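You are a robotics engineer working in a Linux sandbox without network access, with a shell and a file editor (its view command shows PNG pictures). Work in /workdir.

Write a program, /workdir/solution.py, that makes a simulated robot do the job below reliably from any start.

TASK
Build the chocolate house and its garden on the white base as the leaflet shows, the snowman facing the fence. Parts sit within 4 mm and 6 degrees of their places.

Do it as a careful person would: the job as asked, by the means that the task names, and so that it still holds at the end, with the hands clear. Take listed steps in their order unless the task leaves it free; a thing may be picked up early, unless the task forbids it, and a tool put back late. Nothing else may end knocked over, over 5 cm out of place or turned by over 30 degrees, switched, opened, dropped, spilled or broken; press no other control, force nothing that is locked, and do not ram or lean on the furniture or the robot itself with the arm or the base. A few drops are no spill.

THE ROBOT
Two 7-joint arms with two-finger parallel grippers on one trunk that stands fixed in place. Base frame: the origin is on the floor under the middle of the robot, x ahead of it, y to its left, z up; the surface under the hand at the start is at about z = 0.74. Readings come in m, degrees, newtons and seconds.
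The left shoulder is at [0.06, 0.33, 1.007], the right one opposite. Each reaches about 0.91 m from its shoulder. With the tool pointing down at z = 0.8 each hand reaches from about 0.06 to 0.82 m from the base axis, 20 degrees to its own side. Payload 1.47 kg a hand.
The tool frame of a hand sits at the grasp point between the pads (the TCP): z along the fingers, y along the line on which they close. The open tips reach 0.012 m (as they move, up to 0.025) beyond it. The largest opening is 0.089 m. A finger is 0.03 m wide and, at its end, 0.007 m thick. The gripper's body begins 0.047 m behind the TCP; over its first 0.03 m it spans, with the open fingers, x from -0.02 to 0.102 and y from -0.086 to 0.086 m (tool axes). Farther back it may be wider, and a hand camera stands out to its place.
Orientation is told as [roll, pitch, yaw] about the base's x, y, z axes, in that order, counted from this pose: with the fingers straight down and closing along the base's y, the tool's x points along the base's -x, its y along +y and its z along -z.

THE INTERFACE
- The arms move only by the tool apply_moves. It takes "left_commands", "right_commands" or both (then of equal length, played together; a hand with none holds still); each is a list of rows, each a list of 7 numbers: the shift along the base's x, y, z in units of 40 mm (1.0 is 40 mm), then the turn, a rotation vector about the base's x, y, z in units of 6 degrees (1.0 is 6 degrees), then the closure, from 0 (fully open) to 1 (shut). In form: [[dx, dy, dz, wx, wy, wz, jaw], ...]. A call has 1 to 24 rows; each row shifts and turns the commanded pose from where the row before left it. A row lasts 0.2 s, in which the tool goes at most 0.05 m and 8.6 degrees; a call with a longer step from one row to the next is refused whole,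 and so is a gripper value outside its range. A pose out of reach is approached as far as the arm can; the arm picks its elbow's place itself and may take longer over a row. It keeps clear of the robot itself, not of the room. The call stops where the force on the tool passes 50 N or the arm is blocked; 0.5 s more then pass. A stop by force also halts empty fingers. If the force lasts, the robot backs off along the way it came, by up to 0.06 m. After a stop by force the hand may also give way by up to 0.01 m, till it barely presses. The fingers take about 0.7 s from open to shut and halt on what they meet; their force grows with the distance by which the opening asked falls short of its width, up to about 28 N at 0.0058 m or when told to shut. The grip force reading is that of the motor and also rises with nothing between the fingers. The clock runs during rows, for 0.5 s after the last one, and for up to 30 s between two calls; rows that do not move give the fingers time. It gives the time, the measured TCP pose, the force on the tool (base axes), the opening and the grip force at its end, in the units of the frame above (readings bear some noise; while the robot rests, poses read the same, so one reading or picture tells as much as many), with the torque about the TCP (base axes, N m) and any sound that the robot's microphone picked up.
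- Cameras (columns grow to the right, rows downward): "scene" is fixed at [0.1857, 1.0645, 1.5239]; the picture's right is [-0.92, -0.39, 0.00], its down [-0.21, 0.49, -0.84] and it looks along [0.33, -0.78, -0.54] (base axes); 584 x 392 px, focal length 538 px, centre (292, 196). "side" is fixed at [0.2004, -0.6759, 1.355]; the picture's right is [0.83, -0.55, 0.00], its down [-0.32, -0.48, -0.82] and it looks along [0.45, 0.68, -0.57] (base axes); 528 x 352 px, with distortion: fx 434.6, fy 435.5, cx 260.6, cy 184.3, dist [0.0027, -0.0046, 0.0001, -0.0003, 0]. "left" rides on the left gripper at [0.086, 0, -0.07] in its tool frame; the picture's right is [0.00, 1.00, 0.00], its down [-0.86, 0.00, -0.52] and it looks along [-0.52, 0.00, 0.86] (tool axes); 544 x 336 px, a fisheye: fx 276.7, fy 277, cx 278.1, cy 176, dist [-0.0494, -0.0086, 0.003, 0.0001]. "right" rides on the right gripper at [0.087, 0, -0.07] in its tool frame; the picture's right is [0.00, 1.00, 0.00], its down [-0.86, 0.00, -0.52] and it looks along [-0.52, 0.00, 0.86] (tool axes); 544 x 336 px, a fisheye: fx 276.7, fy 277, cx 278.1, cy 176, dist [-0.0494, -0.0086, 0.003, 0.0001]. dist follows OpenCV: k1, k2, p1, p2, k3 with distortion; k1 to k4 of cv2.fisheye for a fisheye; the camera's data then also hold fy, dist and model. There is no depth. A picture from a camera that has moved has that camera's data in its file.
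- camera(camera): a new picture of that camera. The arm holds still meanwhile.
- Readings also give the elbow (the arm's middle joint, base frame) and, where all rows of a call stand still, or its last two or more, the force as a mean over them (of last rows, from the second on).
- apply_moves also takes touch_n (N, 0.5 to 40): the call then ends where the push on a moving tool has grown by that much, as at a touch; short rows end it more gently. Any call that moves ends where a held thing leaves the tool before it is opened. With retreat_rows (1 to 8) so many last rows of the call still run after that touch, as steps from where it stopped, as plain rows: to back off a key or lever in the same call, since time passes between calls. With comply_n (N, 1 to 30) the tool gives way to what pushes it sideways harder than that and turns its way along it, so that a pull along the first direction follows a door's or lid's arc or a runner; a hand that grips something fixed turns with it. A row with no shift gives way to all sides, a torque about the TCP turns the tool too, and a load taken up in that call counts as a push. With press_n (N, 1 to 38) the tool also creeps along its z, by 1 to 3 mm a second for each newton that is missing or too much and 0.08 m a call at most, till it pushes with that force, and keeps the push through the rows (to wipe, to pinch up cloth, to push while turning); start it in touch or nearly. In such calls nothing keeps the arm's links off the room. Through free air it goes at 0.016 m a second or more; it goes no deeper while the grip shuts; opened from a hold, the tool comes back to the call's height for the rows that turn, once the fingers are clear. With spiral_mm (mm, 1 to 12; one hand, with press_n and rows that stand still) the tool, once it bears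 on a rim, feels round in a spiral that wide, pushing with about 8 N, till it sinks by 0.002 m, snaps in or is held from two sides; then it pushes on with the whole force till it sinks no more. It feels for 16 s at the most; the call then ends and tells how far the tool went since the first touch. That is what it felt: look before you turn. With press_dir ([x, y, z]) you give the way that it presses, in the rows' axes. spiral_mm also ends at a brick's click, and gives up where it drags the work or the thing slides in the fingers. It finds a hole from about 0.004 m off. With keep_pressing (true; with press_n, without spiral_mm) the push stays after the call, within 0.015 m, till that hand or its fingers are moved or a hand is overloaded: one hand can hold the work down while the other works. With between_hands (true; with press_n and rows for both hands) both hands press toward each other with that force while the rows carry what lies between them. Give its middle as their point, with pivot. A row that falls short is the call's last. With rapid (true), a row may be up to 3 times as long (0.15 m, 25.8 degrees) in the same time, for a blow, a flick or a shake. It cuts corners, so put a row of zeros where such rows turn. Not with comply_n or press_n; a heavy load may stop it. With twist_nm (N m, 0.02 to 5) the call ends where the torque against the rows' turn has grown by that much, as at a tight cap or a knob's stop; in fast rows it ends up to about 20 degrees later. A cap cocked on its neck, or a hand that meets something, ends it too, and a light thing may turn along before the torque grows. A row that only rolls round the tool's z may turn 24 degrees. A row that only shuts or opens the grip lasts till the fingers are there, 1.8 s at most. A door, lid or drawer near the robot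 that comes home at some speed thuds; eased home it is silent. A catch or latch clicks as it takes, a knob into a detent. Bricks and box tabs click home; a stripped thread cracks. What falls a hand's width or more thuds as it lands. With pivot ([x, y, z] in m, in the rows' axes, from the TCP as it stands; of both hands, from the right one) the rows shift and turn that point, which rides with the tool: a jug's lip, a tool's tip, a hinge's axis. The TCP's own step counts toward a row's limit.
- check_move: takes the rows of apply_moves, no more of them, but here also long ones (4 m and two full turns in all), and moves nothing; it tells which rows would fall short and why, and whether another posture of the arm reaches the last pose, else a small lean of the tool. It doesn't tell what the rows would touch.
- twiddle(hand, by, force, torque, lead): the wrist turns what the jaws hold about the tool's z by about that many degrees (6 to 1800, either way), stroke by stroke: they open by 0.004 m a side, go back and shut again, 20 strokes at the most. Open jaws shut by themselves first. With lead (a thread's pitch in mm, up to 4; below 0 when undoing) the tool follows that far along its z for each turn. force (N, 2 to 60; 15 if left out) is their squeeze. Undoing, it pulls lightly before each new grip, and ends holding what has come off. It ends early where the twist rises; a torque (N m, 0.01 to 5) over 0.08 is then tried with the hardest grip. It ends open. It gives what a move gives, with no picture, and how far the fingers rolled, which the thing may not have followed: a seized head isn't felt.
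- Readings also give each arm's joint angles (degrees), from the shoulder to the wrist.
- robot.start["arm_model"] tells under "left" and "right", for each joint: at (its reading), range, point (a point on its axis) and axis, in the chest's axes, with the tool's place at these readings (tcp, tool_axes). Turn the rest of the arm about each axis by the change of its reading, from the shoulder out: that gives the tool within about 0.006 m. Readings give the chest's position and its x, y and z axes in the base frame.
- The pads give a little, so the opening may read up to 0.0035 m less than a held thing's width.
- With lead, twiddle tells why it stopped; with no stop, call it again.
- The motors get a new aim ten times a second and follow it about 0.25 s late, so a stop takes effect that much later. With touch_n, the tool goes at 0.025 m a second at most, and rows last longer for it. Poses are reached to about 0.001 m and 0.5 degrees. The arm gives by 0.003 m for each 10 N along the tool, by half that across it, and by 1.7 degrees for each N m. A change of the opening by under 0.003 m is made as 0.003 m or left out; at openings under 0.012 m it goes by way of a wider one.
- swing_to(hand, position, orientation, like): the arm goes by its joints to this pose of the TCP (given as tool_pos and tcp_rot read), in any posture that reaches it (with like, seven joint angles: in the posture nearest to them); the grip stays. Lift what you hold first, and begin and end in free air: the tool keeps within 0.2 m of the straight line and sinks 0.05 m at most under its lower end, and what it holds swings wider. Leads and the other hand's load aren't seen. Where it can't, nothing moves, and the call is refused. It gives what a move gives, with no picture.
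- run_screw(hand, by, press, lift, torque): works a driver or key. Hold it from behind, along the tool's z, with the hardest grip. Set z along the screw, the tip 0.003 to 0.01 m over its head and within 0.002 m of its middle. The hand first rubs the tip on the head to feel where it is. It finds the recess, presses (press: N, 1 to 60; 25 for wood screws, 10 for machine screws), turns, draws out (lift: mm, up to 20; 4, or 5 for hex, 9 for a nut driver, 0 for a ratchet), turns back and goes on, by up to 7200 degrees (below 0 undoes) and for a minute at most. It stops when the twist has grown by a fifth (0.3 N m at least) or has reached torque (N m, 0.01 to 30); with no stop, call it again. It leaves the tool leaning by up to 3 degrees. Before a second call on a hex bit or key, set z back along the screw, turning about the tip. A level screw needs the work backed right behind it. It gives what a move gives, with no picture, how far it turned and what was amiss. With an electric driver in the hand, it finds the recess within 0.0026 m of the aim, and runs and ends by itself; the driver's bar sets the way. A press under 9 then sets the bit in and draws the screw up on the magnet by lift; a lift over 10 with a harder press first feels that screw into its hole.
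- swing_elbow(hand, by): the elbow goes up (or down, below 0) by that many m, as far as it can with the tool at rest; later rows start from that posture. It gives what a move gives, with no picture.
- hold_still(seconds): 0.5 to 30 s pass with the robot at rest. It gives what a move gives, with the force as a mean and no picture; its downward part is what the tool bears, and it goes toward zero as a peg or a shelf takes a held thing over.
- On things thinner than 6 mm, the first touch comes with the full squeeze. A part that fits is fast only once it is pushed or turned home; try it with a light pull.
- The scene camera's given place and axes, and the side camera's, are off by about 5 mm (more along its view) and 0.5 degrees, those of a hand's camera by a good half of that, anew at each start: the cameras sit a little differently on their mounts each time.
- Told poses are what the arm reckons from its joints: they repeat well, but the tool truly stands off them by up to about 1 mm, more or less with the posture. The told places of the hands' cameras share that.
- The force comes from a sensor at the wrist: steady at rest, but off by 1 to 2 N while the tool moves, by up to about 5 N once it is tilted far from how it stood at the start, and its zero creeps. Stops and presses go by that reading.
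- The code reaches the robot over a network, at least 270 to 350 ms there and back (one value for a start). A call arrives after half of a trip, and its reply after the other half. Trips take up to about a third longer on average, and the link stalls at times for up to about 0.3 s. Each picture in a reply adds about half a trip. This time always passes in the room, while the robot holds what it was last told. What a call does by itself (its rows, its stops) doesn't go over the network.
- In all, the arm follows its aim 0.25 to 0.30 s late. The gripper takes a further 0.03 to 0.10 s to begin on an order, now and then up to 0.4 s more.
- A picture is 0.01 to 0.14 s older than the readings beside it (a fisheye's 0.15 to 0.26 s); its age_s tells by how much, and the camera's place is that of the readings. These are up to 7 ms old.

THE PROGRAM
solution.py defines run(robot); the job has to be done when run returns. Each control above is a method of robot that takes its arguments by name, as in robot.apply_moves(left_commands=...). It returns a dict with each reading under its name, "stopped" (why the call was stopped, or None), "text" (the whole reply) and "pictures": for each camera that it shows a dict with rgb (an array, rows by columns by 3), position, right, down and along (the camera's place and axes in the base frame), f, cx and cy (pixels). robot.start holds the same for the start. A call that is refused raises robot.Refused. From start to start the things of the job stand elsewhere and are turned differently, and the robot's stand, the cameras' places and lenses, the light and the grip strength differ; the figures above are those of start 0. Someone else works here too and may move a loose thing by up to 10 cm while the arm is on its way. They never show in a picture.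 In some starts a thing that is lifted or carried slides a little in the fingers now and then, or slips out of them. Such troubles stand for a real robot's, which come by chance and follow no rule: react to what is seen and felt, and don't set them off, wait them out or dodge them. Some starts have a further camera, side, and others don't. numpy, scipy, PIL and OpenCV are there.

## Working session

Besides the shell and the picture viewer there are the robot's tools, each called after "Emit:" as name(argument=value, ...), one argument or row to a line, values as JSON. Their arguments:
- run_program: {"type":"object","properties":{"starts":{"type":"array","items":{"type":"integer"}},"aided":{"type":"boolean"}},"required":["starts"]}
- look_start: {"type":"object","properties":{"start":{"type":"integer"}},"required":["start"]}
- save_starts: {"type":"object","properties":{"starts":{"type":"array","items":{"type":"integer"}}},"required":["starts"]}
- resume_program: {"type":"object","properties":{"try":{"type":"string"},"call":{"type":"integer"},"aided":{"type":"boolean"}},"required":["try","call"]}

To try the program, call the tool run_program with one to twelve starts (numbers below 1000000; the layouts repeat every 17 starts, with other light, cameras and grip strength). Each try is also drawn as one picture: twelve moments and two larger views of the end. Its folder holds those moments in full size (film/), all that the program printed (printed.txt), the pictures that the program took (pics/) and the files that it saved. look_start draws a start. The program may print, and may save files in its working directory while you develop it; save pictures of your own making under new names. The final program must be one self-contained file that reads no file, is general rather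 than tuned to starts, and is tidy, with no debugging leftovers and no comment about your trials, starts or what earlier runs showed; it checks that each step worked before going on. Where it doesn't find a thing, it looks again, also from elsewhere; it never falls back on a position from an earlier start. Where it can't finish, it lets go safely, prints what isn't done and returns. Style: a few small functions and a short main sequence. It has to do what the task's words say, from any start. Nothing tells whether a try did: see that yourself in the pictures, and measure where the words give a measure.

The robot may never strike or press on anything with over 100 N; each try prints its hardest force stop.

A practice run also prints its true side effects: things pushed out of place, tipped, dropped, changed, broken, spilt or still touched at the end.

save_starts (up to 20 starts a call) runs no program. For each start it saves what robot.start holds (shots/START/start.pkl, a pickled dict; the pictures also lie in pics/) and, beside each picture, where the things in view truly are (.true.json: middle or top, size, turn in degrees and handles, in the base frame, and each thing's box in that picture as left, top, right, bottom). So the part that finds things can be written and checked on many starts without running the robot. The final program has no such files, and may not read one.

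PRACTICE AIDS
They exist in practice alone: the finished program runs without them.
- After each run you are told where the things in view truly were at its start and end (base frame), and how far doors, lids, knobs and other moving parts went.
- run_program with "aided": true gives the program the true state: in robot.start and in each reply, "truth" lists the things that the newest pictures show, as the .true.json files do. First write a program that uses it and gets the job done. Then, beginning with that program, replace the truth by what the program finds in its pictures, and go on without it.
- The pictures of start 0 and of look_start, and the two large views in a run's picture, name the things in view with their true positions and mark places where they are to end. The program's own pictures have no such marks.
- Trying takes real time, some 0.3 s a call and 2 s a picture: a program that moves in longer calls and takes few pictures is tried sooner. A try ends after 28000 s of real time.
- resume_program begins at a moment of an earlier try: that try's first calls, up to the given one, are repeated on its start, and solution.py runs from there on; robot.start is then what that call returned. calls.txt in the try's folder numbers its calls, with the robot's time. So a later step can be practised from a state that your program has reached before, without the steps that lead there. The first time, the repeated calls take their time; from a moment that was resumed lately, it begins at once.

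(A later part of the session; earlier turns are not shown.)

```bash
cd /workdir; cat src/a_geometry.py src/b_kit.py
```

```text
"""Build the chocolate house and its garden, in the order of the leaflet.

Lengths are in mm, angles in degrees and poses are 4 x 4 matrices in the robot's base frame.
"""
import collections
import functools
import itertools

import cv2
import numpy as np
from numpy.linalg import inv, norm
from scipy import ndimage
from scipy.optimize import least_squares
from scipy.spatial import ConvexHull
from scipy.spatial.transform import Rotation


class Trouble(Exception):
    """A step did not work."""


# ---------------------------------------------------------------- poses

def shift(x=0.0, y=0.0, z=0.0):
    pose = np.eye(4)
    pose[:3, 3] = x, y, z
    return pose


def twist(step):
    """The pose given by a shift and a rotation vector."""
    pose = shift(*step[:3])
    pose[:3, :3] = Rotation.from_rotvec(step[3:6], degrees=True).as_matrix()
    return pose


def untwist(pose):
    return np.r_[pose[:3, 3], Rotation.from_matrix(pose[:3, :3]).as_rotvec(degrees=True)]


def turn(axis, angle):
    return twist(angle * np.eye(6)[3 + "xyz".index(axis)])


def carry(pose, points):
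    return points @ pose[:3, :3].T + pose[:3, 3]


def unit(vectors):
    return vectors / (norm(vectors, axis=-1, keepdims=True) + 1e-12)


def bearing(vector):
    return np.degrees(np.arctan2(vector[1], vector[0]))


def gap(start, goal):
    """Shift and turn from one pose to another, in the base's axes."""
    return np.r_[goal[:3, 3] - start[:3, 3], untwist(goal @ inv(start))[3:]]


def stepped(pose, step):
    """The pose shifted, and turned about its own origin, in the base's axes."""
    return shift(*pose[:3, 3]) @ twist(step) @ shift(*-pose[:3, 3]) @ pose


DOWN = turn("y", 180)


# ---------------------------------------------------------------- shapes

class Solid:
    """A convex solid: its bounding planes and points along its edges."""

    def __init__(self, corners, colour=None, spacing=2.5):
        self.corners, self.colour = np.array(corners, float), colour
        hull = ConvexHull(self.corners)
        self.planes = np.unique(hull.equations.round(5), axis=0)
        self.middle = self.corners.mean(0)
        self.radius = norm(self.corners - self.middle, axis=1).max()
        edges = []
        for face, others in enumerate(hull.neighbors):
            for corner, other in enumerate(others):
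                first, second = hull.equations[[face, other], :3]
                if face < other and first @ second < 0.9999:
                    a, b = self.corners[np.delete(hull.simplices[face], corner)]
                    edges += [[p, unit(b - a), first, second, first + second] for p in dots(a, b, spacing)]
        self.edges = np.array(edges)

    def entry(self, origin, rays):
        """How far along each unit ray the solid begins; infinite for a miss."""
        found = np.full(len(rays), np.inf)
        near = norm(np.cross(rays, self.middle - origin), axis=1) < self.radius
        slope = rays[near] @ self.planes[:, :3].T + 1e-12
        length = -(self.planes @ np.r_[origin, 1]) / slope
        enter = np.where(slope < 0, length, -np.inf).max(1)
        leave = np.where(slope > 0, length, np.inf).min(1)
        found[near] = np.where((enter < leave) & (enter > 0), enter, np.inf)
        return found

    def distance(self, points, limit=30.0):
        near = points[norm(points - self.middle, axis=1) < self.radius + limit]
        return (near @ self.planes[:, :3].T + self.planes[:, 3]).max(1).min(initial=limit)


class Shape:
    """Convex solids joined rigidly. Marks are edges drawn on a face; they stand in for the outline."""

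    def __init__(self, solids, marks=None):
        self.solids, self.marks = solids, marks
        self.edges = np.concatenate([solid.edges for solid in solids])
        self.points = self.edges[:, 0]


class Thing:
    """A shape at a pose. It moves along with its carrier, if it has one."""

    def __init__(self, name, shape, pose=np.eye(4), carrier=None):
        self.name, self.shape, self.local, self.carrier = name, shape, pose, carrier

    @property
    def pose(self):
        return self.local if self.carrier is None else self.carrier.pose @ self.local

    @pose.setter
    def pose(self, pose):
        self.local = pose if self.carrier is None else inv(self.carrier.pose) @ pose

    def put_on(self, carrier):
        pose = self.pose
        self.carrier = carrier
        self.pose = pose

    def at(self, pose):
        return Thing(self.name, self.shape, pose)

    def entry(self, origin, rays):
        local = inv(self.pose)
        origin, rays = carry(local, origin), rays @ local[:3, :3].T
        return np.min([solid.entry(origin, rays) for solid in self.shape.solids], axis=0)

    def distance(self, other):
        """The clearance to another thing, up to 30 mm; below zero where they overlap."""
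        found = []
        for a, b in ((self, other), (other, self)):
            points = carry(inv(a.pose) @ b.pose, b.shape.points)
            found += [solid.distance(points) for solid in a.shape.solids]
        return min(found)


def dots(a, b, spacing):
    count = max(1, round(norm(b - a) / spacing))
    return a + (np.arange(count)[:, None] + 0.5) / count * (b - a)


def box(xs, ys, zs, colour=None, spacing=2.5):
    return Solid(list(itertools.product(xs, ys, zs)), colour, spacing)


def plate(outline, colour, thickness=7.0, x=0.0):
    """A convex outline in x and z, given thickness along y."""
    return Solid([(x + u, y, v) for u, v in outline for y in (-thickness / 2, thickness / 2)], colour)


def mirrored(half):
    return half + [(-u, v) for u, v in half if u]


def turned(profile, colour, sides=20):
    """A convex profile of (radius, z) swept round the z axis."""
    angles = np.arange(sides) * 2 * np.pi / sides
    return Solid([(r * np.cos(a), r * np.sin(a), z) for r, z in profile for a in angles], colour)


def ball(radius, height, colour, top=80):
    angles = np.radians(np.linspace(-80, top, 11))
    return turned([(radius * np.cos(a), height + radius * np.sin(a)) for a in angles], colour)


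def rim(corners, z, spacing=3.0):
    """Edge marks round a level polygon; the dark side is to the left of its course."""
    corners = np.array([(x, y, z) for x, y in corners], float)
    up, marks = np.array([0.0, 0.0, 1.0]), []
    for a, b in zip(corners, np.roll(corners, -1, axis=0)):
        marks += [[p, unit(b - a), up, -up, np.cross(up, unit(b - a))] for p in dots(a, b, spacing)]
    return np.array(marks)


def oblong(x, y, half_x, half_y):
    return [(x - half_x, y - half_y), (x + half_x, y - half_y), (x + half_x, y + half_y), (x - half_x, y + half_y)]


def circle(x, y, radius, sides=16):
    return [(x + radius * np.cos(a), y + radius * np.sin(a)) for a in np.arange(sides) * 2 * np.pi / sides]


# ---------------------------------------------------------------- the kit
# A part's origin is the middle of its foot. The base's origin is the middle of its top, with the fence toward -y.

BOARD, SOCKET = 16.0, 10.0
SLOPE = np.degrees(np.arctan(0.75))

SLOTS = [(0, -24.5, 50.35, 3.85), (0, 68.5, 50.35, 3.85), (-46.5, 22, 3.85, 40.85), (46.5, 22, 3.85, 40.85),
         (0, -34.5, 14.35, 3.85), (-101, 45, 9.35, 3.85), (101, 45, 9.35, 3.85),
         (-80, -74, 35.35, 3.85), (80, -74, 35.35, 3.85)]
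HOLES = [(97, -25, 6.45), (-26, -74, 5.45), (26, -74, 5.45)]

SLAB = box((-130, 130), (-90, 90), (-BOARD, 0), "white", 5)
BASE = Shape([SLAB], np.concatenate([rim(oblong(*slot), 0) for slot in SLOTS] + [rim(circle(*hole), 0) for hole in HOLES]
                                    + [SLAB.edges[SLAB.edges[:, 0, 2] > -0.1]]))
RACK = Shape([box((-70, 70), (-108, 108), (-BOARD, 0), spacing=8)])
TRAY = Shape([box((-97, 97), (-104, 100), (-BOARD, 0), spacing=8)])
GABLE = Shape([plate(mirrored([(50, 0), (50, 62.5), (0, 100)]), "brown")]
              + [plate([(side * u, v) for u, v in outline], "brown") for side in (-1, 1) for outline in
                 ([(50, 50), (58.5, 50), (57, 57.3), (50, 62.5)], [(58.5, 50), (65.4, 60), (61.2, 62.9), (57, 57.3)])])
WALL = Shape([plate(mirrored([(40.5, 0), (40.5, 61)]), "brown")])
DOOR = Shape([plate(mirrored([(14, 0)] + circle(0, 42, 14)[:4] + [(0, 56)]), "red")])
ROOF = Shape([box((-34, 34), (-61, 61), (3.7, 10.7), "dark"), plate([(20, 10.7), (0, 31), (-20, 10.7)], "brown", 24)])
WAFER = Shape([Solid([(x, y, z) for x in (-60, 60) for y, z in circle(0, 6.5, 6.5, 20)])])
TREE = Shape([plate(mirrored(half), "green") for half in
              ([(9, 0), (9, 18)], [(25, 18), (12, 42)], [(19, 42), (8, 63)], [(13.5, 63), (0, 88)])])
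BODY = Shape([ball(17.7, 23, "cream", 66), turned([(6, 0), (6, 7)], "cream")])
HEAD = Shape([ball(12, 18.3, "cream"), turned([(3.5, 0), (3.5, 8)], "cream"), turned([(12.5, 28), (12.5, 30)], "dark"),
              turned([(8, 30), (8, 41)], "dark"),
              Solid([(x, -11, z) for x, z in circle(0, 18.3, 2, 8)] + [(0, -20, 18.3)], "orange", 1)])
STICK = Shape([turned([(5, 0), (5, 60)], "candy")])
FENCE = Shape([plate(mirrored([(7, 0), (7, 33), (0, 40)]), "orange", x=x) for x in range(-28, 29, 14)])
BEYOND = Shape([box((-2000, 2000), (-2000, 2000), (-1000, 0), spacing=4000)])


@functools.lru_cache(None)
def hand_shape(opening):
    """The gripper with its camera and wrist, in the tool's frame."""
    half = opening / 2
    tip = fingertip(opening)
    finger = [(half, tip), (half + 7, tip), (half + 32, tip - 59), (half + 26, tip - 68), (half, tip - 45)]
    knuckle = [(half + 32, tip - 59), (60 + 0.31 * opening, -42 - 0.28 * opening), (62, -85), (20, -80)]
    solids = [Solid([(x, side * y, z) for x in (-width, width) for y, z in outline], spacing=4)
              for side in (-1, 1) for outline, width in ((finger, 15.5), (knuckle, 9))]
    body = [(x, y, z) for xs, half_y, z in (((-22, 30), 42, -47), ((-34, 38), 52, -62), ((-45, 45), 52, -270))
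            for x in xs for y in (-half_y, half_y)]
    camera = [(x, y, z) for x, z in ((74, -78), (90, -58), (112, -80), (45, -140), (35, -125)) for y in (-15, 15)]
    return Shape(solids + [Solid(body, spacing=6), Solid(camera, spacing=5),
                           box((-64, -34), (-20, 20), (-125, -78), spacing=5)])


def fingertip(opening):
    """How far the tips reach beyond the TCP; the fingers ride on a parallelogram."""
    return np.sqrt(55 ** 2 - (opening / 2 - 9) ** 2) - 29.9
```

```bash
cd /workdir; cat src/c_vision.py src/d_arm.py
```

```text
# ---------------------------------------------------------------- seeing

XS, YS = np.arange(260.0, 841, 4), np.arange(-560.0, 561, 4)

# Brightness, redness and blueness on a log scale against the table's wood, with their spread.
TONES = {"wood": ((0, 0, 0), (0.35, 0.05, 0.06)), "board": ((-0.15, 0.1, -0.1), (0.35, 0.05, 0.06)),
         "white": ((0.5, -0.14, 0.2), (0.35, 0.04, 0.05)), "cream": ((0.3, -0.09, 0.08), (0.3, 0.035, 0.05)),
         "brown": ((-0.7, 0.25, -0.08), (0.3, 0.08, 0.09)), "dark": ((-1.1, 0.12, 0.1), (0.33, 0.09, 0.08)),
         "red": ((-0.4, 0.65, 0.2), (0.4, 0.2, 0.12)), "green": ((-0.6, -0.5, -0.32), (0.4, 0.17, 0.14)),
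         "orange": ((-0.35, 0.28, -0.42), (0.35, 0.12, 0.11)), "candy": ((0.05, 0.15, 0.2), (0.35, 0.14, 0.08))}


def sample(image, pixels):
    pixels = pixels.astype(np.float32)
    return cv2.remap(image, pixels[..., 0], pixels[..., 1], cv2.INTER_CUBIC, borderMode=cv2.BORDER_REPLICATE)


def told_camera(picture):
    pose = shift(*1000 * np.array(picture["position"]))
    pose[:3, :3] = Rotation.from_matrix(np.array([picture[k] for k in ("right", "down", "along")]).T).as_matrix()
    return pose


class View:
    """A picture from a hand's fisheye camera, with that hand in the way."""

    def __init__(self, picture, camera, hand):
        self.rgb = np.asarray(picture["rgb"], np.float32)
        self.focal = np.array([picture["f"], picture.get("fy", picture["f"])])
        self.centre = np.array([picture["cx"], picture["cy"]])
        self.lens = np.r_[np.array(picture["dist"])[3::-1], 1.0]
        self.camera, self.hand = camera, hand
        lit = (cv2.blur(self.rgb.max(2), (3, 3)) > 9).astype(np.uint8)
        self.field = cv2.erode(cv2.fillConvexPoly(0 * lit, cv2.convexHull(cv2.findNonZero(lit)), 1),
                               np.ones((9, 9), np.uint8), borderValue=0)
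        self.clear, self.likeness = self.field.copy(), None
        for finger in hand.shape.solids[:4]:
            cv2.fillConvexPoly(self.clear, cv2.convexHull(np.int32(self.pixels(carry(hand.pose, finger.edges[:, 0])))), 0)

    def pixels(self, points):
        local = (points - self.camera[:3, 3]) @ self.camera[:3, :3]
        angle = np.minimum(np.arctan2(norm(local[..., :2], axis=-1), local[..., 2]), 1.5)
        return unit(local[..., :2]) * (angle * np.polyval(self.lens, angle ** 2))[..., None] * self.focal + self.centre

    @staticmethod
    def shows(pixels, mask):
        column, row = np.clip(pixels.round().astype(int), 0, np.array(mask.shape[::-1]) - 1).T
        return mask[row, column].T > 0

    def colours(self, points, others):
        """The colour at each point; nan where the point is hidden."""
        pixels, sight = self.pixels(points), points - self.camera[:3, 3]
        seen = self.shows(pixels, self.clear)
        for other in others:
            seen &= other.entry(self.camera[:3, 3], unit(sight)) > norm(sight, axis=1) - 1
        return np.where(seen[:, None], sample(self.rgb, pixels[None])[0].clip(0), np.nan)

    def tones(self, table):
        """For each colour of the kit, how much each pixel looks like it, taking the table's wood as the measure."""
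        if self.likeness is None:
            level = np.log(cv2.GaussianBlur(self.rgb, (0, 0), 0.8) + 8)
            tone = np.dstack([level.mean(2), level[..., 0] - level[..., 1], level[..., 2] - level[..., 1]])
            wood = self.pixels(np.dstack([*np.meshgrid(XS, YS), np.full((len(YS), len(XS)), table)]).reshape(-1, 3))
            column, row = wood[self.shows(wood, self.clear)].round().astype(int).T
            tone -= np.median(tone[row, column], axis=0)
            near = {name: np.exp(-0.5 * (((tone - mean) / spread) ** 2).sum(2)) for name, (mean, spread) in TONES.items()}
            total = sum(near.values()) + 0.003
            self.likeness = {name: np.float32(value / total) for name, value in near.items()}
        return self.likeness

    def outline(self, thing, others):
        """The points of a thing's outline that the picture should show, with the direction out of the thing."""
        eye = self.camera[:3, 3]
        edges = thing.shape.edges if thing.shape.marks is None else thing.shape.marks
        points = carry(thing.pose, edges[:, 0])
        tangent, first, second, outward = np.moveaxis(edges[:, 1:] @ thing.pose[:3, :3].T, 1, 0)
        sight = points - eye
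        normal = unit(np.cross(tangent, sight))
        normal *= np.sign((normal * outward).sum(1))[:, None]
        keep = ((first * sight).sum(1) * (second * sight).sum(1) < 0) & self.shows(self.pixels(points), self.field)
        keep &= norm(np.cross(tangent, unit(sight)), axis=1) > 0.25
        points, normal, sight = points[keep], normal[keep], sight[keep]
        depth = norm(sight, axis=1)
        inner, outer = (unit(unit(sight) + side * 1.5 / self.focal[0] * normal) for side in (-1, 1))
        seen = np.ones(len(points), bool)
        if thing.shape.marks is None:
            seen = np.isinf(thing.entry(eye, outer))
        for other in [self.hand] + others:
            if other is not thing:
                seen &= (other.entry(eye, inner) > depth - 1) & (other.entry(eye, outer) > depth - 1)
        return points[seen], normal[seen]


class Trace:
    """The strength of edges found across the outline of some things in one view."""
    STEP = 0.25

    def __init__(self, view, things, others, reach):
        self.view = view
        self.points, normal = map(np.concatenate, zip(*[view.outline(thing, others) for thing in things]))
        self.start = view.pixels(self.points)
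        along = unit(view.pixels(self.points + 0.1 * unit(np.cross(normal, self.points - view.camera[:3, 3])))
                     - self.start)
        self.across = along[:, ::-1] * (1, -1)
        self.across *= np.sign(((view.pixels(self.points + 0.1 * normal) - self.start) * self.across).sum(1))[:, None]
        self.offsets = np.arange(-reach - 2, reach + 2.01, self.STEP)
        self.strength = np.zeros((len(self.points), len(self.offsets)))
        if len(self.points):
            line = self.start[:, None] + self.offsets[:, None] * self.across[:, None]
            profile = sum(sample(view.rgb, line + k * along[:, None]) for k in (-1, 0, 1)) / 3
            slope = ndimage.gaussian_filter1d(profile, 2.5, axis=1, order=1) / self.STEP
            strength = norm(slope, axis=2) if things[0].shape.marks is None else np.maximum(-slope.sum(2) / 1.73, 0)
            self.strength = strength / (norm(profile, axis=2).mean(1, keepdims=True) + 60)

    def moved(self, change):
        """How many pixels each point goes across its edge when the things are moved."""
        return ((self.view.pixels(carry(change, self.points)) - self.start) * self.across).sum(1)

    def nearest(self, expected):
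        """The offset of the clear edge closest to the expected one; nan where there is none."""
        before, here, after = self.strength[:, :-2], self.strength[:, 1:-1], self.strength[:, 2:]
        peak = (here > before) & (here >= after) & (here > 0.018)
        peak &= here > 0.45 * ndimage.maximum_filter1d(here, 13, axis=1)
        place = self.offsets[1:-1] + self.STEP * 0.5 * (before - after) / np.minimum(before - 2 * here + after, -1e-9)
        miss = np.where(peak, abs(place - expected[:, None]), np.inf)
        return np.where(peak.any(1), place[np.arange(len(place)), miss.argmin(1)], np.nan)


def best_trial(traces, slopes, spans):
    """The step that lays the outline on the most edges, sought on ever finer grids."""
    count = int(min(15, 7000 ** (1 / len(spans)))) | 1
    grid = np.array(list(itertools.product(np.linspace(-1, 1, count), repeat=len(spans))))
    rows = np.arange(0, len(slopes), 1 + len(slopes) // 400)
    strength, slopes = np.concatenate([trace.strength for trace in traces])[rows], slopes[rows]
    best = np.zeros(len(spans))
    for zoom in (1.0, 0.3):
        blur = max(1.0, zoom * np.median(norm(slopes * spans, axis=1)) / count / Trace.STEP)
        score = ndimage.gaussian_filter1d(strength / (strength + 0.04), blur, axis=1)
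        score -= score.mean(1, keepdims=True)
        trials = best + zoom * spans * grid
        columns = np.rint(trials @ slopes.T / Trace.STEP + score.shape[1] // 2).astype(int)
        inside = (columns >= 0) & (columns < score.shape[1])
        best = trials[(score[np.arange(len(rows)), columns * inside] * inside).sum(1).argmax()]
    return best


def fit(thing, views, others, spans, traced=None):
    """Move a thing so that its outline, or that of what it carries, lies on the pictures' edges.

    spans holds how far it may be off along and about its own axes. Returns the share of the outline that is met."""
    spans = np.array(spans, float)
    free = np.flatnonzero(spans)
    total, share = np.zeros(len(free)), 0.0

    def change(step):
        return thing.pose @ twist(step @ np.eye(6)[free]) @ inv(thing.pose)

    for stage in range(3):
        traces = [Trace(view, traced or [thing], others, 3 if stage else 16) for view in views]
        slopes = np.array([np.concatenate([trace.moved(change(0.01 * axis)) for trace in traces]) / 0.01
                           for axis in np.eye(len(free))]).T
        if len(slopes) < 12:
            return 0.0
        step = np.r_[np.zeros(len(free)) if stage else best_trial(traces, slopes, spans[free]), 0.0]
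        slopes = np.c_[slopes, np.ones(len(slopes))]
        ends = np.cumsum([len(trace.points) for trace in traces])[:-1]
        prior = np.diag(np.r_[1 / spans[free] ** 2, 10.0])
        for scale in (1.5, 1.0, 0.7, 0.5, 0.5):
            expected = slopes @ step
            found = np.concatenate([t.nearest(e) for t, e in zip(traces, np.split(expected, ends))])
            miss = np.nan_to_num(found - expected, nan=99.0)
            weighted = slopes.T / (1 + (miss / scale) ** 2) ** 2
            step += np.linalg.solve(weighted @ slopes + prior, weighted @ miss - prior @ (step + np.r_[total, 0]))
        thing.pose, total, share = change(step[:-1]) @ thing.pose, total + step[:-1], np.mean(abs(miss) < 0.8)
    return share


def colour_probes(thing, traced):
    """For each colour, points in a thing's frame that should show it (weight above 0) or lie just beside it."""
    random, probes = np.random.default_rng(0), {}
    for part in traced:
        for solid in filter(lambda solid: solid.colour and solid.radius > 7, part.shape.solids):
            low, high = solid.corners.min(0), solid.corners.max(0)
            points = random.uniform(low - (14, 14, 0), high + (14, 14, 0), (4000, 3))
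            depth = (points @ solid.planes[:, :3].T + solid.planes[:, 3]).max(1)
            upper = points[:, 2] > 0.3 * high[2] + 0.7 * low[2]
            for chosen, weight in ((depth < -0.7, 1.0), (depth > 7, -0.6)):
                places = carry(inv(thing.pose) @ part.pose, points[chosen & upper][:int(solid.radius)])
                probes.setdefault(solid.colour, []).extend(np.c_[places, np.full(len(places), weight)])
    return {colour: np.array(rows) for colour, rows in probes.items()}


def likely_poses(thing, traced, views, table, yaws, count):
    """The level poses anywhere on the table at which the colours match best, each with its score."""
    @functools.lru_cache(None)
    def floor_plan(height, colour):
        grid = np.dstack([*np.meshgrid(XS, YS), np.full((len(YS), len(XS)), height)])
        total, weight = 0.0, 0.3
        for view in views:
            pixels = view.pixels(grid)
            seen = view.shows(pixels, view.clear) * (380 / norm(grid - view.camera[:3, 3], axis=2)) ** 3
            total, weight = total + seen * sample(view.tones(table)[colour], pixels), weight + seen
        return np.pad(np.float32(total / weight), 50)

    probes, z = colour_probes(thing, traced), thing.pose[2, 3]
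    scores = np.ones((len(yaws), len(YS), len(XS)), np.float32)
    for (colour, points), (score, yaw) in itertools.product(probes.items(), zip(scores, yaws)):
        match = 0.0
        for place, weight in zip(carry(turn("z", yaw), points[:, :3]), points[:, 3]):
            column, row = 50 + np.rint(place[:2] / 4).astype(int)
            plan = floor_plan(6 * round((z + place[2]) / 6), colour)
            match += weight / (points[:, 3] > 0).sum() * plan[row:row + len(YS), column:column + len(XS)]
        score *= (match.clip(0) + 0.02) ** (1 / len(probes))
    peaks = np.argwhere(scores == ndimage.maximum_filter(scores, 9, mode=("wrap", "nearest", "nearest")))
    peaks = sorted(peaks, key=lambda peak: -scores[tuple(peak)])[:count]
    return [(shift(XS[i], YS[j], z) @ turn("z", yaws[k]), scores[k, j, i]) for k, j, i in peaks]


def face_roof(roof, views, others):
    """Turn a roof's model so that the scallops of its icing bulge toward its eave."""
    icing = np.array([(x + 6 * abs(np.sin(np.pi * y / 19.5)) ** 0.7, y, 11)
                      for x in (-27, -9.6, 7.8, 25.2) for y in np.r_[-58:-19:1.5, 20:59:1.5]])

    def brightness(pose):
        colours = np.concatenate([view.colours(carry(pose, icing), others) for view in views])
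        return np.nanmean(np.r_[colours.mean(1), 0.0])

    poses = roof.pose, roof.pose @ turn("z", 180)
    roof.pose = max(poses, key=lambda pose: max(brightness(pose @ shift(x)) for x in np.arange(-3, 3.1, 0.5)))
    return True


def face_head(head, views, others):
    """Turn the head's model so that its nose lies on the orange in the pictures, or else points away unseen."""
    yaws = np.arange(360)
    strip = np.array([(x, -y, 18.3) for x in (0, -4, 4) for y in np.arange(13, 18.1)])
    points = np.concatenate([carry(head.pose @ turn("z", yaw), strip) for yaw in yaws])
    hiding = [Thing("skull", Shape(HEAD.solids[:-1]), head.pose)] + [other for other in others if other is not head]
    score = 0.0
    for view in views:
        level = np.log(view.colours(points, hiding) + 8).reshape(len(yaws), 3, -1, 3)
        orange = level[..., 0] - level[..., 2]
        score += np.nan_to_num(orange[:, 0] - np.fmax(orange[:, 1], orange[:, 2])).mean(1)
    score = ndimage.gaussian_filter1d(score, 2, mode="wrap")
    seen = score.max() > 0.2
    behind = bearing(carry(inv(head.pose), np.mean([view.camera[:3, 3] for view in views], axis=0))) - 90
    head.pose = head.pose @ turn("z", yaws[score.argmax()] if seen else behind)
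    return seen


# ---------------------------------------------------------------- the arms

FULL_OPENING = 88.9
CLEAR_HEIGHT, TRAVEL_HEIGHT = 900.0, 1000.0


class Chain:
    """An arm's kinematics, for postures with the elbow up."""

    def __init__(self, start, side):
        model, chest = start["arm_model"][side], np.array(start["chest axes"])
        origin = 1000 * np.array(start["chest position"])
        self.at, self.limits = np.array(model["at"]), np.array(model["range"])
        self.points = 1000 * np.array(model["point"]) @ chest + origin
        self.axes = unit(np.array(model["axis"]) @ chest)
        self.tool = shift(*1000 * np.array(model["tcp"]) @ chest + origin)
        self.tool[:3, :3] = Rotation.from_matrix((np.array(model["tool_axes"]) @ chest).T).as_matrix()
        self.shoulder = self.points[0]

    def forward(self, joints):
        """The tool's pose and each joint's point and axis, for a stack of postures."""
        pose, points, axes = np.tile(np.eye(4), (len(joints), 1, 1)), [], []
        for point, axis, angles in zip(self.points, self.axes, (joints - self.at).T):
            points.append(pose[:, :3] @ np.r_[point, 1])
            axes.append(pose[:, :3, :3] @ axis)
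            link = np.tile(np.eye(4), (len(joints), 1, 1))
            link[:, :3, :3] = Rotation.from_rotvec(angles[:, None] * axis, degrees=True).as_matrix()
            link[:, :3, 3] = point - link[:, :3, :3] @ point
            pose = pose @ link
        return pose @ self.tool, np.stack(points, 1), np.stack(axes, 1)

    def solve(self, goals):
        """Joint angles for a stack of tool poses, and the strain of each: 0 at ease, 1 or more out of reach."""
        goals = np.array(goals)
        wrist = goals[:, :3, 3] - 200 * goals[:, :3, 2] - self.shoulder
        joints = np.tile([0.0, 10, 0, 95, 0, 70, 0], (len(goals), 1))
        joints[:, 0] = np.degrees(np.arctan2(wrist[:, 1], wrist[:, 0])) * np.sign(self.axes[0, 2])
        for step in range(30):
            pose, points, axes = self.forward(joints)
            spin = Rotation.from_matrix(goals[:, :3, :3] @ pose[:, :3, :3].transpose(0, 2, 1)).as_rotvec()
            error = np.c_[goals[:, :3, 3] - pose[:, :3, 3], 250 * spin]
            slopes = np.concatenate([np.cross(axes, pose[:, None, :3, 3] - points), 250 * axes], axis=2)
            slopes[:, slice(0, 6) if step < 3 else 2] = 0
            change = np.linalg.solve(slopes @ slopes.transpose(0, 2, 1) + 300 * np.eye(7), slopes @ error[..., None])
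            joints += np.degrees(change[..., 0]).clip(-(60 if step < 3 else 20), 60 if step < 3 else 20)
        joints = (joints + 180) % 360 - 180
        room = np.minimum(joints - self.limits[:, 0], self.limits[:, 1] - joints).min(1)
        stretch = norm(points[:, 5] - self.shoulder, axis=1)
        strain = np.max([(stretch - 570) / 78, (330 - stretch) / 70, (25 - room) / 20, (40 - abs(joints[:, 5])) / 25,
                         norm(error, axis=1) - 1], axis=0)
        return joints, strain.clip(0)


class Arm:
    """One arm with its gripper and camera."""

    def __init__(self, robot, side):
        self.robot, self.side, self.chain = robot, side, Chain(robot.start, side)
        self.sign = 1 if side == "left" else -1
        self.bias = np.zeros(6)
        self.read(robot.start)
        self.opening = min(self.width, FULL_OPENING)
        mount = inv(self.pose) @ told_camera(robot.start["pictures"][side])
        self.told_mount = self.mount = (shift(mount[0, 3], 0, mount[2, 3]) @ turn("y", np.degrees(np.arcsin(mount[0, 2])))
                                        @ turn("z", 90))

    def read(self, reply):
        self.reading = shift(*1000 * np.array(reply[self.side + "_tool_pos"]))
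        self.reading[:3, :3] = Rotation.from_euler("xyz", reply[self.side + "_tcp_rot"], degrees=True).as_matrix()
        self.pose = stepped(self.reading @ DOWN, self.bias)
        self.width = 1000 * reply[self.side + "_gripper_width"]
        self.force = np.array(reply[self.side + "_wrist_force"])
        self.squeeze = reply[self.side + "_grip_force"]
        return reply["stopped"]

    def play(self, steps, **options):
        """Play shifts and turns; return why the robot stopped early, if it did."""
        jaw = float(np.clip(1 - self.opening / FULL_OPENING, 0, 1))
        rows = [[*map(float, np.array(step) / (40, 40, 40, 6, 6, 6)), jaw] for step in steps]
        for first in range(0, len(rows), 24):
            reply = self.robot.apply_moves(**{self.side + "_commands": rows[first:first + 24]}, **options)
            if self.read(reply):
                return reply["stopped"]
        return None

    def line(self, *goals, stride=40.0, **options):
        """Go straight from pose to pose, by stride mm a row at most, and settle."""
        steps = []
        for start, goal in zip((self.pose, *goals), goals):
            step = gap(start, goal)
            count = int(max(norm(step[:3]) / stride, norm(step[3:]) / 7)) + 1
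            steps += [step / count] * count + [np.zeros(6)]
        return self.play(steps + [np.zeros(6)], **options)

    def nudge(self, goal):
        """Make a small correction as part of a larger move, since the arm ignores steps that are too fine."""
        askew = norm(gap(self.pose, goal)[5]) > 0.18 or norm(gap(self.pose, goal)[3:]) > 0.7
        self.line(stepped(goal, [0, 0, 4, 0, 0, 1.5 * askew]), goal)

    def grip(self, opening):
        self.opening = opening
        return self.play([np.zeros(6)])

    def reaches(self, poses):
        return self.chain.solve(poses)[1] < 1

    def aloft(self, pose):
        """The nearest pose at travelling height that is easy to reach."""
        inward = unit((self.chain.shoulder - pose[:3, 3]) * (1, 1, 0))
        poses = [shift(*back * inward) @ raised(pose, TRAVEL_HEIGHT) for back in range(0, 161, 20)]
        return poses[(self.chain.solve(poses)[1] + 0.05 * np.arange(len(poses))).argmin()]

    def swing(self, goal):
        """Go by the joints, with the elbow up; False if the robot finds no way."""
        turned_by = Rotation.from_matrix((goal @ DOWN)[:3, :3]).as_euler("xyz", degrees=True)
        try:
            self.read(self.robot.swing_to(hand=self.side, position=(goal[:3, 3] / 1000).tolist(),
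                                          orientation=turned_by.tolist(), like=self.chain.solve([goal])[0][0].tolist()))
        except self.robot.Refused:
            return False
        return True

    def cross(self, goal, splits=3):
        """Swing to a pose at travelling height, in shorter legs where one would dip or is refused."""
        way = self.chain.forward(np.linspace(*self.chain.solve([self.pose, goal])[0], 9))[0]
        if (way[:, 2, 3].min() > TRAVEL_HEIGHT - 35 or not splits) and self.swing(goal):
            return
        if not splits:
            raise Trouble(f"the {self.side} arm finds no way")
        self.cross(self.aloft(way[4]), splits - 1)
        self.cross(goal, splits - 1)

    def travel(self, goal):
        """Go straight up, across at travelling height and straight down to a pose in free air."""
        if self.pose[2, 3] < TRAVEL_HEIGHT - 10:
            self.line(raised(self.pose, CLEAR_HEIGHT), self.aloft(self.pose))
        self.cross(self.aloft(goal))
        stopped = self.line(raised(goal, CLEAR_HEIGHT), goal) if norm(gap(self.pose, goal)) > 3 else None
        if norm(gap(self.pose, goal)) > 6:
            raise Trouble(f"the {self.side} arm fell short: {stopped}")

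    def park(self):
        pose = tool_pose((280, 500 * self.sign, 1060), 0)
        if norm(gap(self.pose, pose)) > 10:
            self.travel(pose)

    def look(self):
        """Take a picture. Its camera's place tells the tool's pose more finely than the readings do."""
        picture = self.robot.camera(camera=self.side)["pictures"][self.side]
        self.pose = told_camera(picture) @ inv(self.told_mount)
        self.bias = gap(self.reading @ DOWN, self.pose)
        return View(picture, self.pose @ self.mount, Thing("hand", hand_shape(round(self.width)), self.pose))


def raised(pose, height):
    return shift(0, 0, max(0, height - pose[2, 3])) @ pose


def tool_pose(place, yaw, lean=0.0):
    """The tool at a place with its camera toward yaw, leaning toward the camera's side."""
    return shift(*place) @ turn("z", yaw) @ turn("y", lean) @ turn("x", 180)


def calibrate(arm, base):
    """Find how the camera truly sits on the hand, from looks at the base from all round. Returns those looks."""
    outward = (base.pose[:3, 3] - arm.chain.shoulder) * (1, 1, 0)
    above = base.pose[:3, 3] + (0, 0, 130) - unit(outward) * max(0, norm(outward) - 620)
    poses = [tool_pose(above, bearing(outward) + yaw) for yaw in (-135, -45, 45, 135)]
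    poses += [tool_pose(above + (0, 0, 10) - 70 * unit(outward), bearing(outward) + yaw, lean)
              for yaw, lean in ((150, 12), (0, -35))]
    looks = []
    for pose in itertools.compress(poses, arm.reaches(poses)):
        arm.travel(pose)
        view, seen = arm.look(), base.at(base.pose)
        fit(seen, [view], [], (14, 14, 8, 0, 0, 3))
        if fit(seen, [view], [], (2, 2, 2, 1, 1, 1)) > 0.6:
            points = view.outline(seen, [])[0][::3]
            looks.append((view, carry(inv(seen.pose), points), view.pixels(points)))
    if len(looks) < 4:
        raise Trouble(f"the {arm.side} camera doesn't see the base well")

    def misses(guess):
        for view, _, _ in looks:
            view.camera = view.hand.pose @ arm.mount @ twist(guess[:6])
        pose = base.pose @ shift(*guess[6:9]) @ turn("z", guess[9])
        return np.concatenate([(view.pixels(carry(pose, points)) - pixels).ravel() for view, points, pixels in looks]
                              + [guess[:6] * (0.3, 0.3, 0.3, 3, 3, 3)])

    best = least_squares(misses, np.zeros(10), loss="soft_l1", f_scale=0.7).x
    arm.mount = arm.mount @ twist(best[:6])
    base.pose = base.pose @ shift(*best[6:9]) @ turn("z", best[9])
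    return [view for view, _, _ in looks]
```

```bash
cd /workdir; cat src/e_parts.py src/f_scene.py src/g_plan.py
```

```text
# ---------------------------------------------------------------- the parts, their seats and how they are held

class Kind:
    """A kind of part.

    width: its width between the pads. squeeze: the opening asked for to hold it, 0 unless it is soft.
    holds: for each way to hold it, the fingertips' place on the part, and the yaw and lean of the hand.
    turns: the turns about its own z axis that leave it the same.
    slant: how far it comes in sideways for each mm down. face: finds which way it faces.
    rests: further slots in which it may wait for the other hand; None if it waits on the table."""

    def __init__(self, name, shape, seats, width, holds, squeeze=0.0, turns=(0, 180), slant=(0, 0), face=None, rests=()):
        self.name, self.shape, self.seats, self.rests = name, shape, seats, rests
        self.width, self.squeeze, self.opening, self.release = width, squeeze, width + 14, width + 7
        self.grasps = [tool_pose(*hold) @ shift(0, 0, -fingertip(width)) for hold in holds]
        self.turns = [turn("z", angle) for angle in turns]
        self.slant, self.face = np.r_[slant, 1.0], face


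def sine(angle):
    return np.sin(np.radians(angle))


def around(height, reach=15, leans=(0, 12, -12, 24, -24)):
    """Holds with the fingertips reaching so far beyond a point on the part's axis."""
    return [((-reach * sine(lean), 0, height - reach * sine(90 + lean)), 0, lean) for lean in leans]


def sockets(*places, yaw=0):
    return [shift(x, y, -SOCKET) @ turn("z", yaw) for x, y in places]


ANY_TURN = range(0, 360, 15)
RIDGE = shift(0, 22, 100 - SOCKET)

FENCES = Kind("fence", FENCE, sockets((-80, -74), (80, -74)), 7, around(35, 8, (0, 10, -10, 20, -20)))
GABLES = Kind("gable", GABLE, sockets((0, 68.5), (0, -24.5)), 7, around(80))
WALLS = Kind("side wall", WALL, sockets((-46.5, 22), (46.5, 22), yaw=90), 7, around(54, leans=(0, 10, -10)))
DOORS = Kind("door", DOOR, sockets((0, -34.5)), 28,
             [((0, 4.3 - 15 * sine(90 + lean), 25 - 15 * sine(lean)), -90, lean) for lean in (10, 15, 20)],
             slant=(0, -0.2), rests=FENCES.seats)
ROOFS = Kind("roof", ROOF, [RIDGE @ turn("z", yaw) @ turn("y", SLOPE) @ shift(36.3, 0, -3.7) for yaw in (0, 180)], 24,
             [((-16 * sine(lean), 0, 12.7 + 15.5 * abs(sine(lean))), yaw, lean * sine(90 + yaw))
              for yaw in (0, 180) for lean in (-36, -24, -12, 0, 12, 24)], turns=(0,), face=face_roof, rests=None)
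WAFERS = Kind("wafer", WAFER, [RIDGE @ shift(0, 0, 3.5) @ turn("z", 90)], 12,
              [((0, 0, 2.5 + 15.5 * abs(sine(lean))), 0, lean) for lean in (0, 7, -7, 14, -14)], squeeze=10.5)
TREES = Kind("tree", TREE, sockets((-101, 45), (101, 45)), 7, around(64), rests=FENCES.seats)
BODIES = Kind("snowman's body", BODY, [shift(97, -25, -6.5)], 34, around(23, 8), squeeze=31.5, turns=ANY_TURN, rests=None)
HEADS = Kind("snowman's head", HEAD, [shift(97, -25, 26)], 15,
             [((0, 0, 31.5 + 10 * abs(sine(lean))), yaw, lean) for yaw in range(0, 360, 15) for lean in (0, 12, -12, 22, -22)],
             squeeze=13, turns=(0,), face=face_head, rests=None)
STICKS = Kind("candy stick", STICK, sockets((-26, -74), (26, -74)), 10, around(52), turns=ANY_TURN)

LEAFLET = [GABLES, WALLS, DOORS, ROOFS, WAFERS, TREES, BODIES, HEADS, STICKS, FENCES]
ON_RACK = [(DOORS, 0, -84), (WALLS, 0, -42), (WALLS, 0, 0), (GABLES, 0, 42), (GABLES, 0, 84)]
ON_TRAY = [(TREES, -47, 77), (TREES, 47, 77), (FENCES, -47, 33), (FENCES, 47, 33), (STICKS, -72, -19), (STICKS, -26, -19)]


class Part(Thing):
    def __init__(self, kind, pose, carrier=None):
        super().__init__(kind.name, kind.shape, pose, carrier)
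        self.kind, self.seat = kind, None


# ---------------------------------------------------------------- the table and what is on it

class Scene:
    """Both arms, and what is known of the things on the table."""

    def __init__(self, robot):
        self.arms = [Arm(robot, side) for side in ("left", "right")]
        self.table = 740.0
        self.base = Thing("base", BASE, shift(0, 0, self.table + BOARD))
        self.things = []

    def explore(self):
        """Find the base, calibrate the cameras on it and then find all the rest."""
        self.find(self.base, [arm.look() for arm in self.arms])
        views = []
        for arm in self.arms:
            self.use(arm)
            arm.opening = 21
            views += calibrate(arm, self.base) + self.survey(arm)
        self.table = self.base.pose[2, 3] - BOARD
        level = shift(0, 0, self.table)
        rack, tray = (Thing(*board, shift(0, 0, self.table + BOARD)) for board in (("rack", RACK), ("tray", TRAY)))
        for board, load in ((rack, ON_RACK), (tray, ON_TRAY)):
            self.find(board, views, [Part(kind, shift(x, y, -SOCKET), board) for kind, x, y in load])
        self.things.append(Part(WAFERS, shift(0, -77.3, 0), tray))
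        for kind in (ROOFS, ROOFS, BODIES, HEADS):
            self.find(Part(kind, level), views)

    def use(self, arm):
        for other in self.arms:
            if other is not arm:
                other.park()

    def survey(self, arm, further=0.0):
        """Pictures of an arm's half of the table."""
        self.use(arm)
        views = []
        for x, y, yaw, lean in ((480, 280, 180, -12), (590, 330, 0, -35), (510, 60, 25 * -arm.sign, -25)):
            arm.travel(arm.aloft(tool_pose((x + further, y * arm.sign, TRAVEL_HEIGHT), yaw + further / 2, lean)))
            views.append(arm.look())
        return views

    def find(self, thing, views, load=()):
        """Find a thing anywhere on the table, by its load if it has one; look from elsewhere if need be."""
        self.things = [other for other in self.things if other is not thing and other not in load]
        for further in (0, -50, 50, None):
            if self.recognise(thing, list(load) or [thing], views):
                self.things += [thing, *load]
                return
            if further is not None:
                views = [view for arm in self.arms for view in self.survey(arm, further)]
        raise Trouble(f"the {thing.name} is nowhere to be seen")

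    def recognise(self, thing, traced, views):
        """Put a thing at the best of the poses that its colours suggest; tell whether its outline agrees."""
        spin = thing.shape not in (BODY, HEAD)
        trials = []
        for pose, score in likely_poses(thing, traced, views, self.table, range(0, 360, 6) if spin else [0], 8):
            thing.pose = pose
            if score > 0.08 and all(thing.distance(other) > -8 for other in self.things):
                others = self.things + traced
                best = sorted(views, key=lambda view: -len(view.outline(traced[-1], others)[0])
                              / norm(view.camera[:3, 3] - pose[:3, 3]) ** 2)[:3]
                share = fit(thing, best, others, (12, 12, 0, 0, 0, 7 * spin), traced)
                trials.append((score * share ** 2, share, thing.pose, best))
        if not trials:
            return False
        _, share, thing.pose, best = max(trials, key=lambda trial: trial[0])
        if isinstance(thing, Part) and thing.kind.face:
            thing.kind.face(thing, best, self.things)
        return share > 0.35

    def load(self, thing):
        """The parts on the rack or the tray."""
        return [] if thing is self.base else [part for part in self.things if part.carrier is thing]

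    def measure(self, thing, views, doubt):
        """Fit a standing thing, and the board under it, to close views; tell whether it is there."""
        root = thing.carrier or thing
        before, spin = root.pose, thing.shape not in (BODY, HEAD, STICK)
        traced = self.load(root) or [root]
        turning = any(other.shape not in (BODY, HEAD, STICK) for other in traced)
        fit(root, views, self.things, (doubt, doubt, 0, 0, 0, doubt / 2 * turning), traced)
        share = fit(root, views, self.things, (1, 1, 1, 0, 0, 0.5 * turning), traced)
        if thing is not root:
            share = fit(thing, views, self.things, (1, 1, 0, 0, 0, spin))
        if share < 0.5:
            root.pose = before
        return share >= 0.5

    def find_again(self, thing, arm):
        root = thing.carrier or thing
        self.find(root, self.survey(arm), self.load(root))

    def bounds(self):
        """The table, and the space behind the farthest thing, where the leaflet stands."""
        back = max(carry(thing.pose, thing.shape.points)[:, 0].max() for thing in self.things)
        return [Thing("table", BEYOND, shift(0, 0, self.table)),
                Thing("leaflet", BEYOND, shift(back + 15, 0, self.table) @ turn("y", -75))]


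# ---------------------------------------------------------------- choosing a hand and a hold

Move = collections.namedtuple("Move", "cost part arm grasp start_turn carrier seat final")


def crowding(tool, opening, obstacles, rises=(0, 35, 70)):
    """A cost for the hand coming near things on its way down to a pose; infinite if it would touch."""
    hands = [Thing("hand", hand_shape(opening), shift(0, 0, rise) @ tool) for rise in rises]
    cost = 0.0
    for thing in obstacles:
        if thing.shape is BEYOND or norm(thing.pose[:2, 3] - tool[:2, 3]) < 280:
            room = min(hand.distance(thing) for hand in hands)
            if room < 1:
                return np.inf
            cost += max(0.0, 1 - room / 10) ** 2
    return cost


def easiest(scene, arm, part, site, placing):
    """For each hold of a part standing at a site: the lowest cost, and the turn of the part that gives it."""
    kind = part.kind
    obstacles = [thing for thing in scene.things if thing is not part] + scene.bounds()
    tools = np.array([[site @ spin @ grasp for spin in kind.turns] for grasp in kind.grasps])
    strain = np.maximum(*[arm.chain.solve(shift(0, 0, rise) @ tools.reshape(-1, 4, 4))[1] for rise in (0, 100)])
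    costs = np.where(strain < 0.95, 2 * strain ** 2, np.inf).reshape(tools.shape[:2]) + 1.5 * (1 + tools[..., 2, 2])
    costs += np.array([[0.6 * abs(grasp[2, 0])] for grasp in kind.grasps])
    if placing:
        costs += 0.15 * (1 + tools[..., :3, 0] @ unit(scene.base.pose[:3, 3] - site[:3, 3]))
    opening = kind.release if placing else kind.opening
    found = []
    for row, poses in zip(costs, tools):
        best = np.inf, None
        for index in np.argsort(row):
            if row[index] < best[0]:
                best = min(best, (row[index] + crowding(poses[index], opening, obstacles), kind.turns[index]),
                           key=lambda option: option[0])
        found.append(best)
    return found


def best_move(scene, part, start, carrier, seat, final=True):
    """The easiest way to bring a part from a pose to a seat, given on its carrier or else on the table."""
    goal = carrier.pose @ seat if carrier else seat
    moves = []
    for arm in scene.arms:
        ends = zip(easiest(scene, arm, part, start, False), easiest(scene, arm, part, goal, True))
        for grasp, ((first, start_turn), (second, end_turn)) in zip(part.kind.grasps, ends):
            if first + second < np.inf:
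                moves.append(Move(first + second, part, arm, grasp, start_turn, carrier, seat @ end_turn, final))
    return min(moves, key=lambda move: move.cost, default=Move(np.inf, *[None] * 7))


def rests(scene, part, seat):
    """Places where a part may wait to be taken anew: a vacant seat like its own, or a clear patch of the table."""
    if part.kind.rests is not None:
        return [(scene.base, other) for other in [*vacant(scene, part.kind), *part.kind.rests] if other is not seat]
    spots = [shift(x, y, scene.table) for x in range(340, 661, 40) for y in range(-260, 261, 40)]
    others = np.concatenate([carry(thing.pose, thing.shape.points[::5]) for thing in scene.things if thing is not part])
    room = [min(110, norm(others[:, :2] - spot[:2, 3], axis=1).min()) - 0.1 * norm(spot[:2, 3] - (470, 0))
            if scene.base.distance(part.at(spot)) > 20 else -np.inf for spot in spots]
    return [(None, spots[index] @ turn("z", yaw)) for index in np.argsort(room)[:-3:-1]
            for yaw in ((0,) if part.kind is BODIES else (0, 90, 180, 270))]


def vacant(scene, kind):
    return [seat for seat in kind.seats if not any(getattr(thing, "seat", None) is seat for thing in scene.things)]


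def plan(scene, part, seat):
    """The next move for a part: straight to its seat, or to a rest from which it can be taken there."""
    best = best_move(scene, part, part.pose, scene.base, seat)
    if best.cost > 4:
        for carrier, rest in rests(scene, part, seat):
            first = best_move(scene, part, part.pose, carrier, rest, final=False)
            if first.cost + 2 < best.cost:
                second = best_move(scene, part, carrier.pose @ rest if carrier else rest, scene.base, seat)
                best = min(best, first._replace(cost=first.cost + second.cost + 2), key=lambda move: move.cost)
    if best.cost == np.inf:
        raise Trouble(f"no hand can bring the {part.name} to its place")
    return best


def choose(scene, kind):
    """The vacant seat that is hardest to fill, and the spare part that suits it best."""
    spare = [thing for thing in scene.things if getattr(thing, "kind", None) is kind and thing.seat is None]
    options = [min(((best_move(scene, part, part.pose, scene.base, seat).cost, part, seat) for part in spare),
                   key=lambda option: option[0]) for seat in vacant(scene, kind)]
    return max(options, key=lambda option: option[0])[1:]


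def side_pose(scene, move):
    """A pose from which the hand sees a part at right angles to the way that it will hold it."""
    tool, arm = move.part.pose @ move.start_turn @ move.grasp, move.arm
    place = np.r_[move.part.pose[:2, 3], scene.table + 155]
    inward = unit((arm.chain.shoulder - place) * (1, 1, 0))
    options = [(abs(abs(yaw) - 90) / 40 + abs(lean) / 40 + back / 80,
                tool_pose(place + back * inward, bearing(tool[:3, 0]) + yaw, lean))
               for yaw in (-120, -90, -60, 60, 90, 120, 180) for lean in (0, -20, 15) for back in (0, 40, 80, 120)]
    costs = np.array([cost for cost, _ in options]) + 3 * arm.chain.solve([pose for _, pose in options])[1] ** 4
    if move.part.kind is HEADS:
        costs += [3 * max(0.0, 0.3 + pose[:3, 0] @ move.part.pose[:3, 1]) for _, pose in options]
    for index in np.argsort(costs):
        if crowding(options[index][1], move.part.kind.opening, scene.things + scene.bounds(), (0,)) < 0.1:
            return options[index][1]
    return arm.aloft(tool)
```

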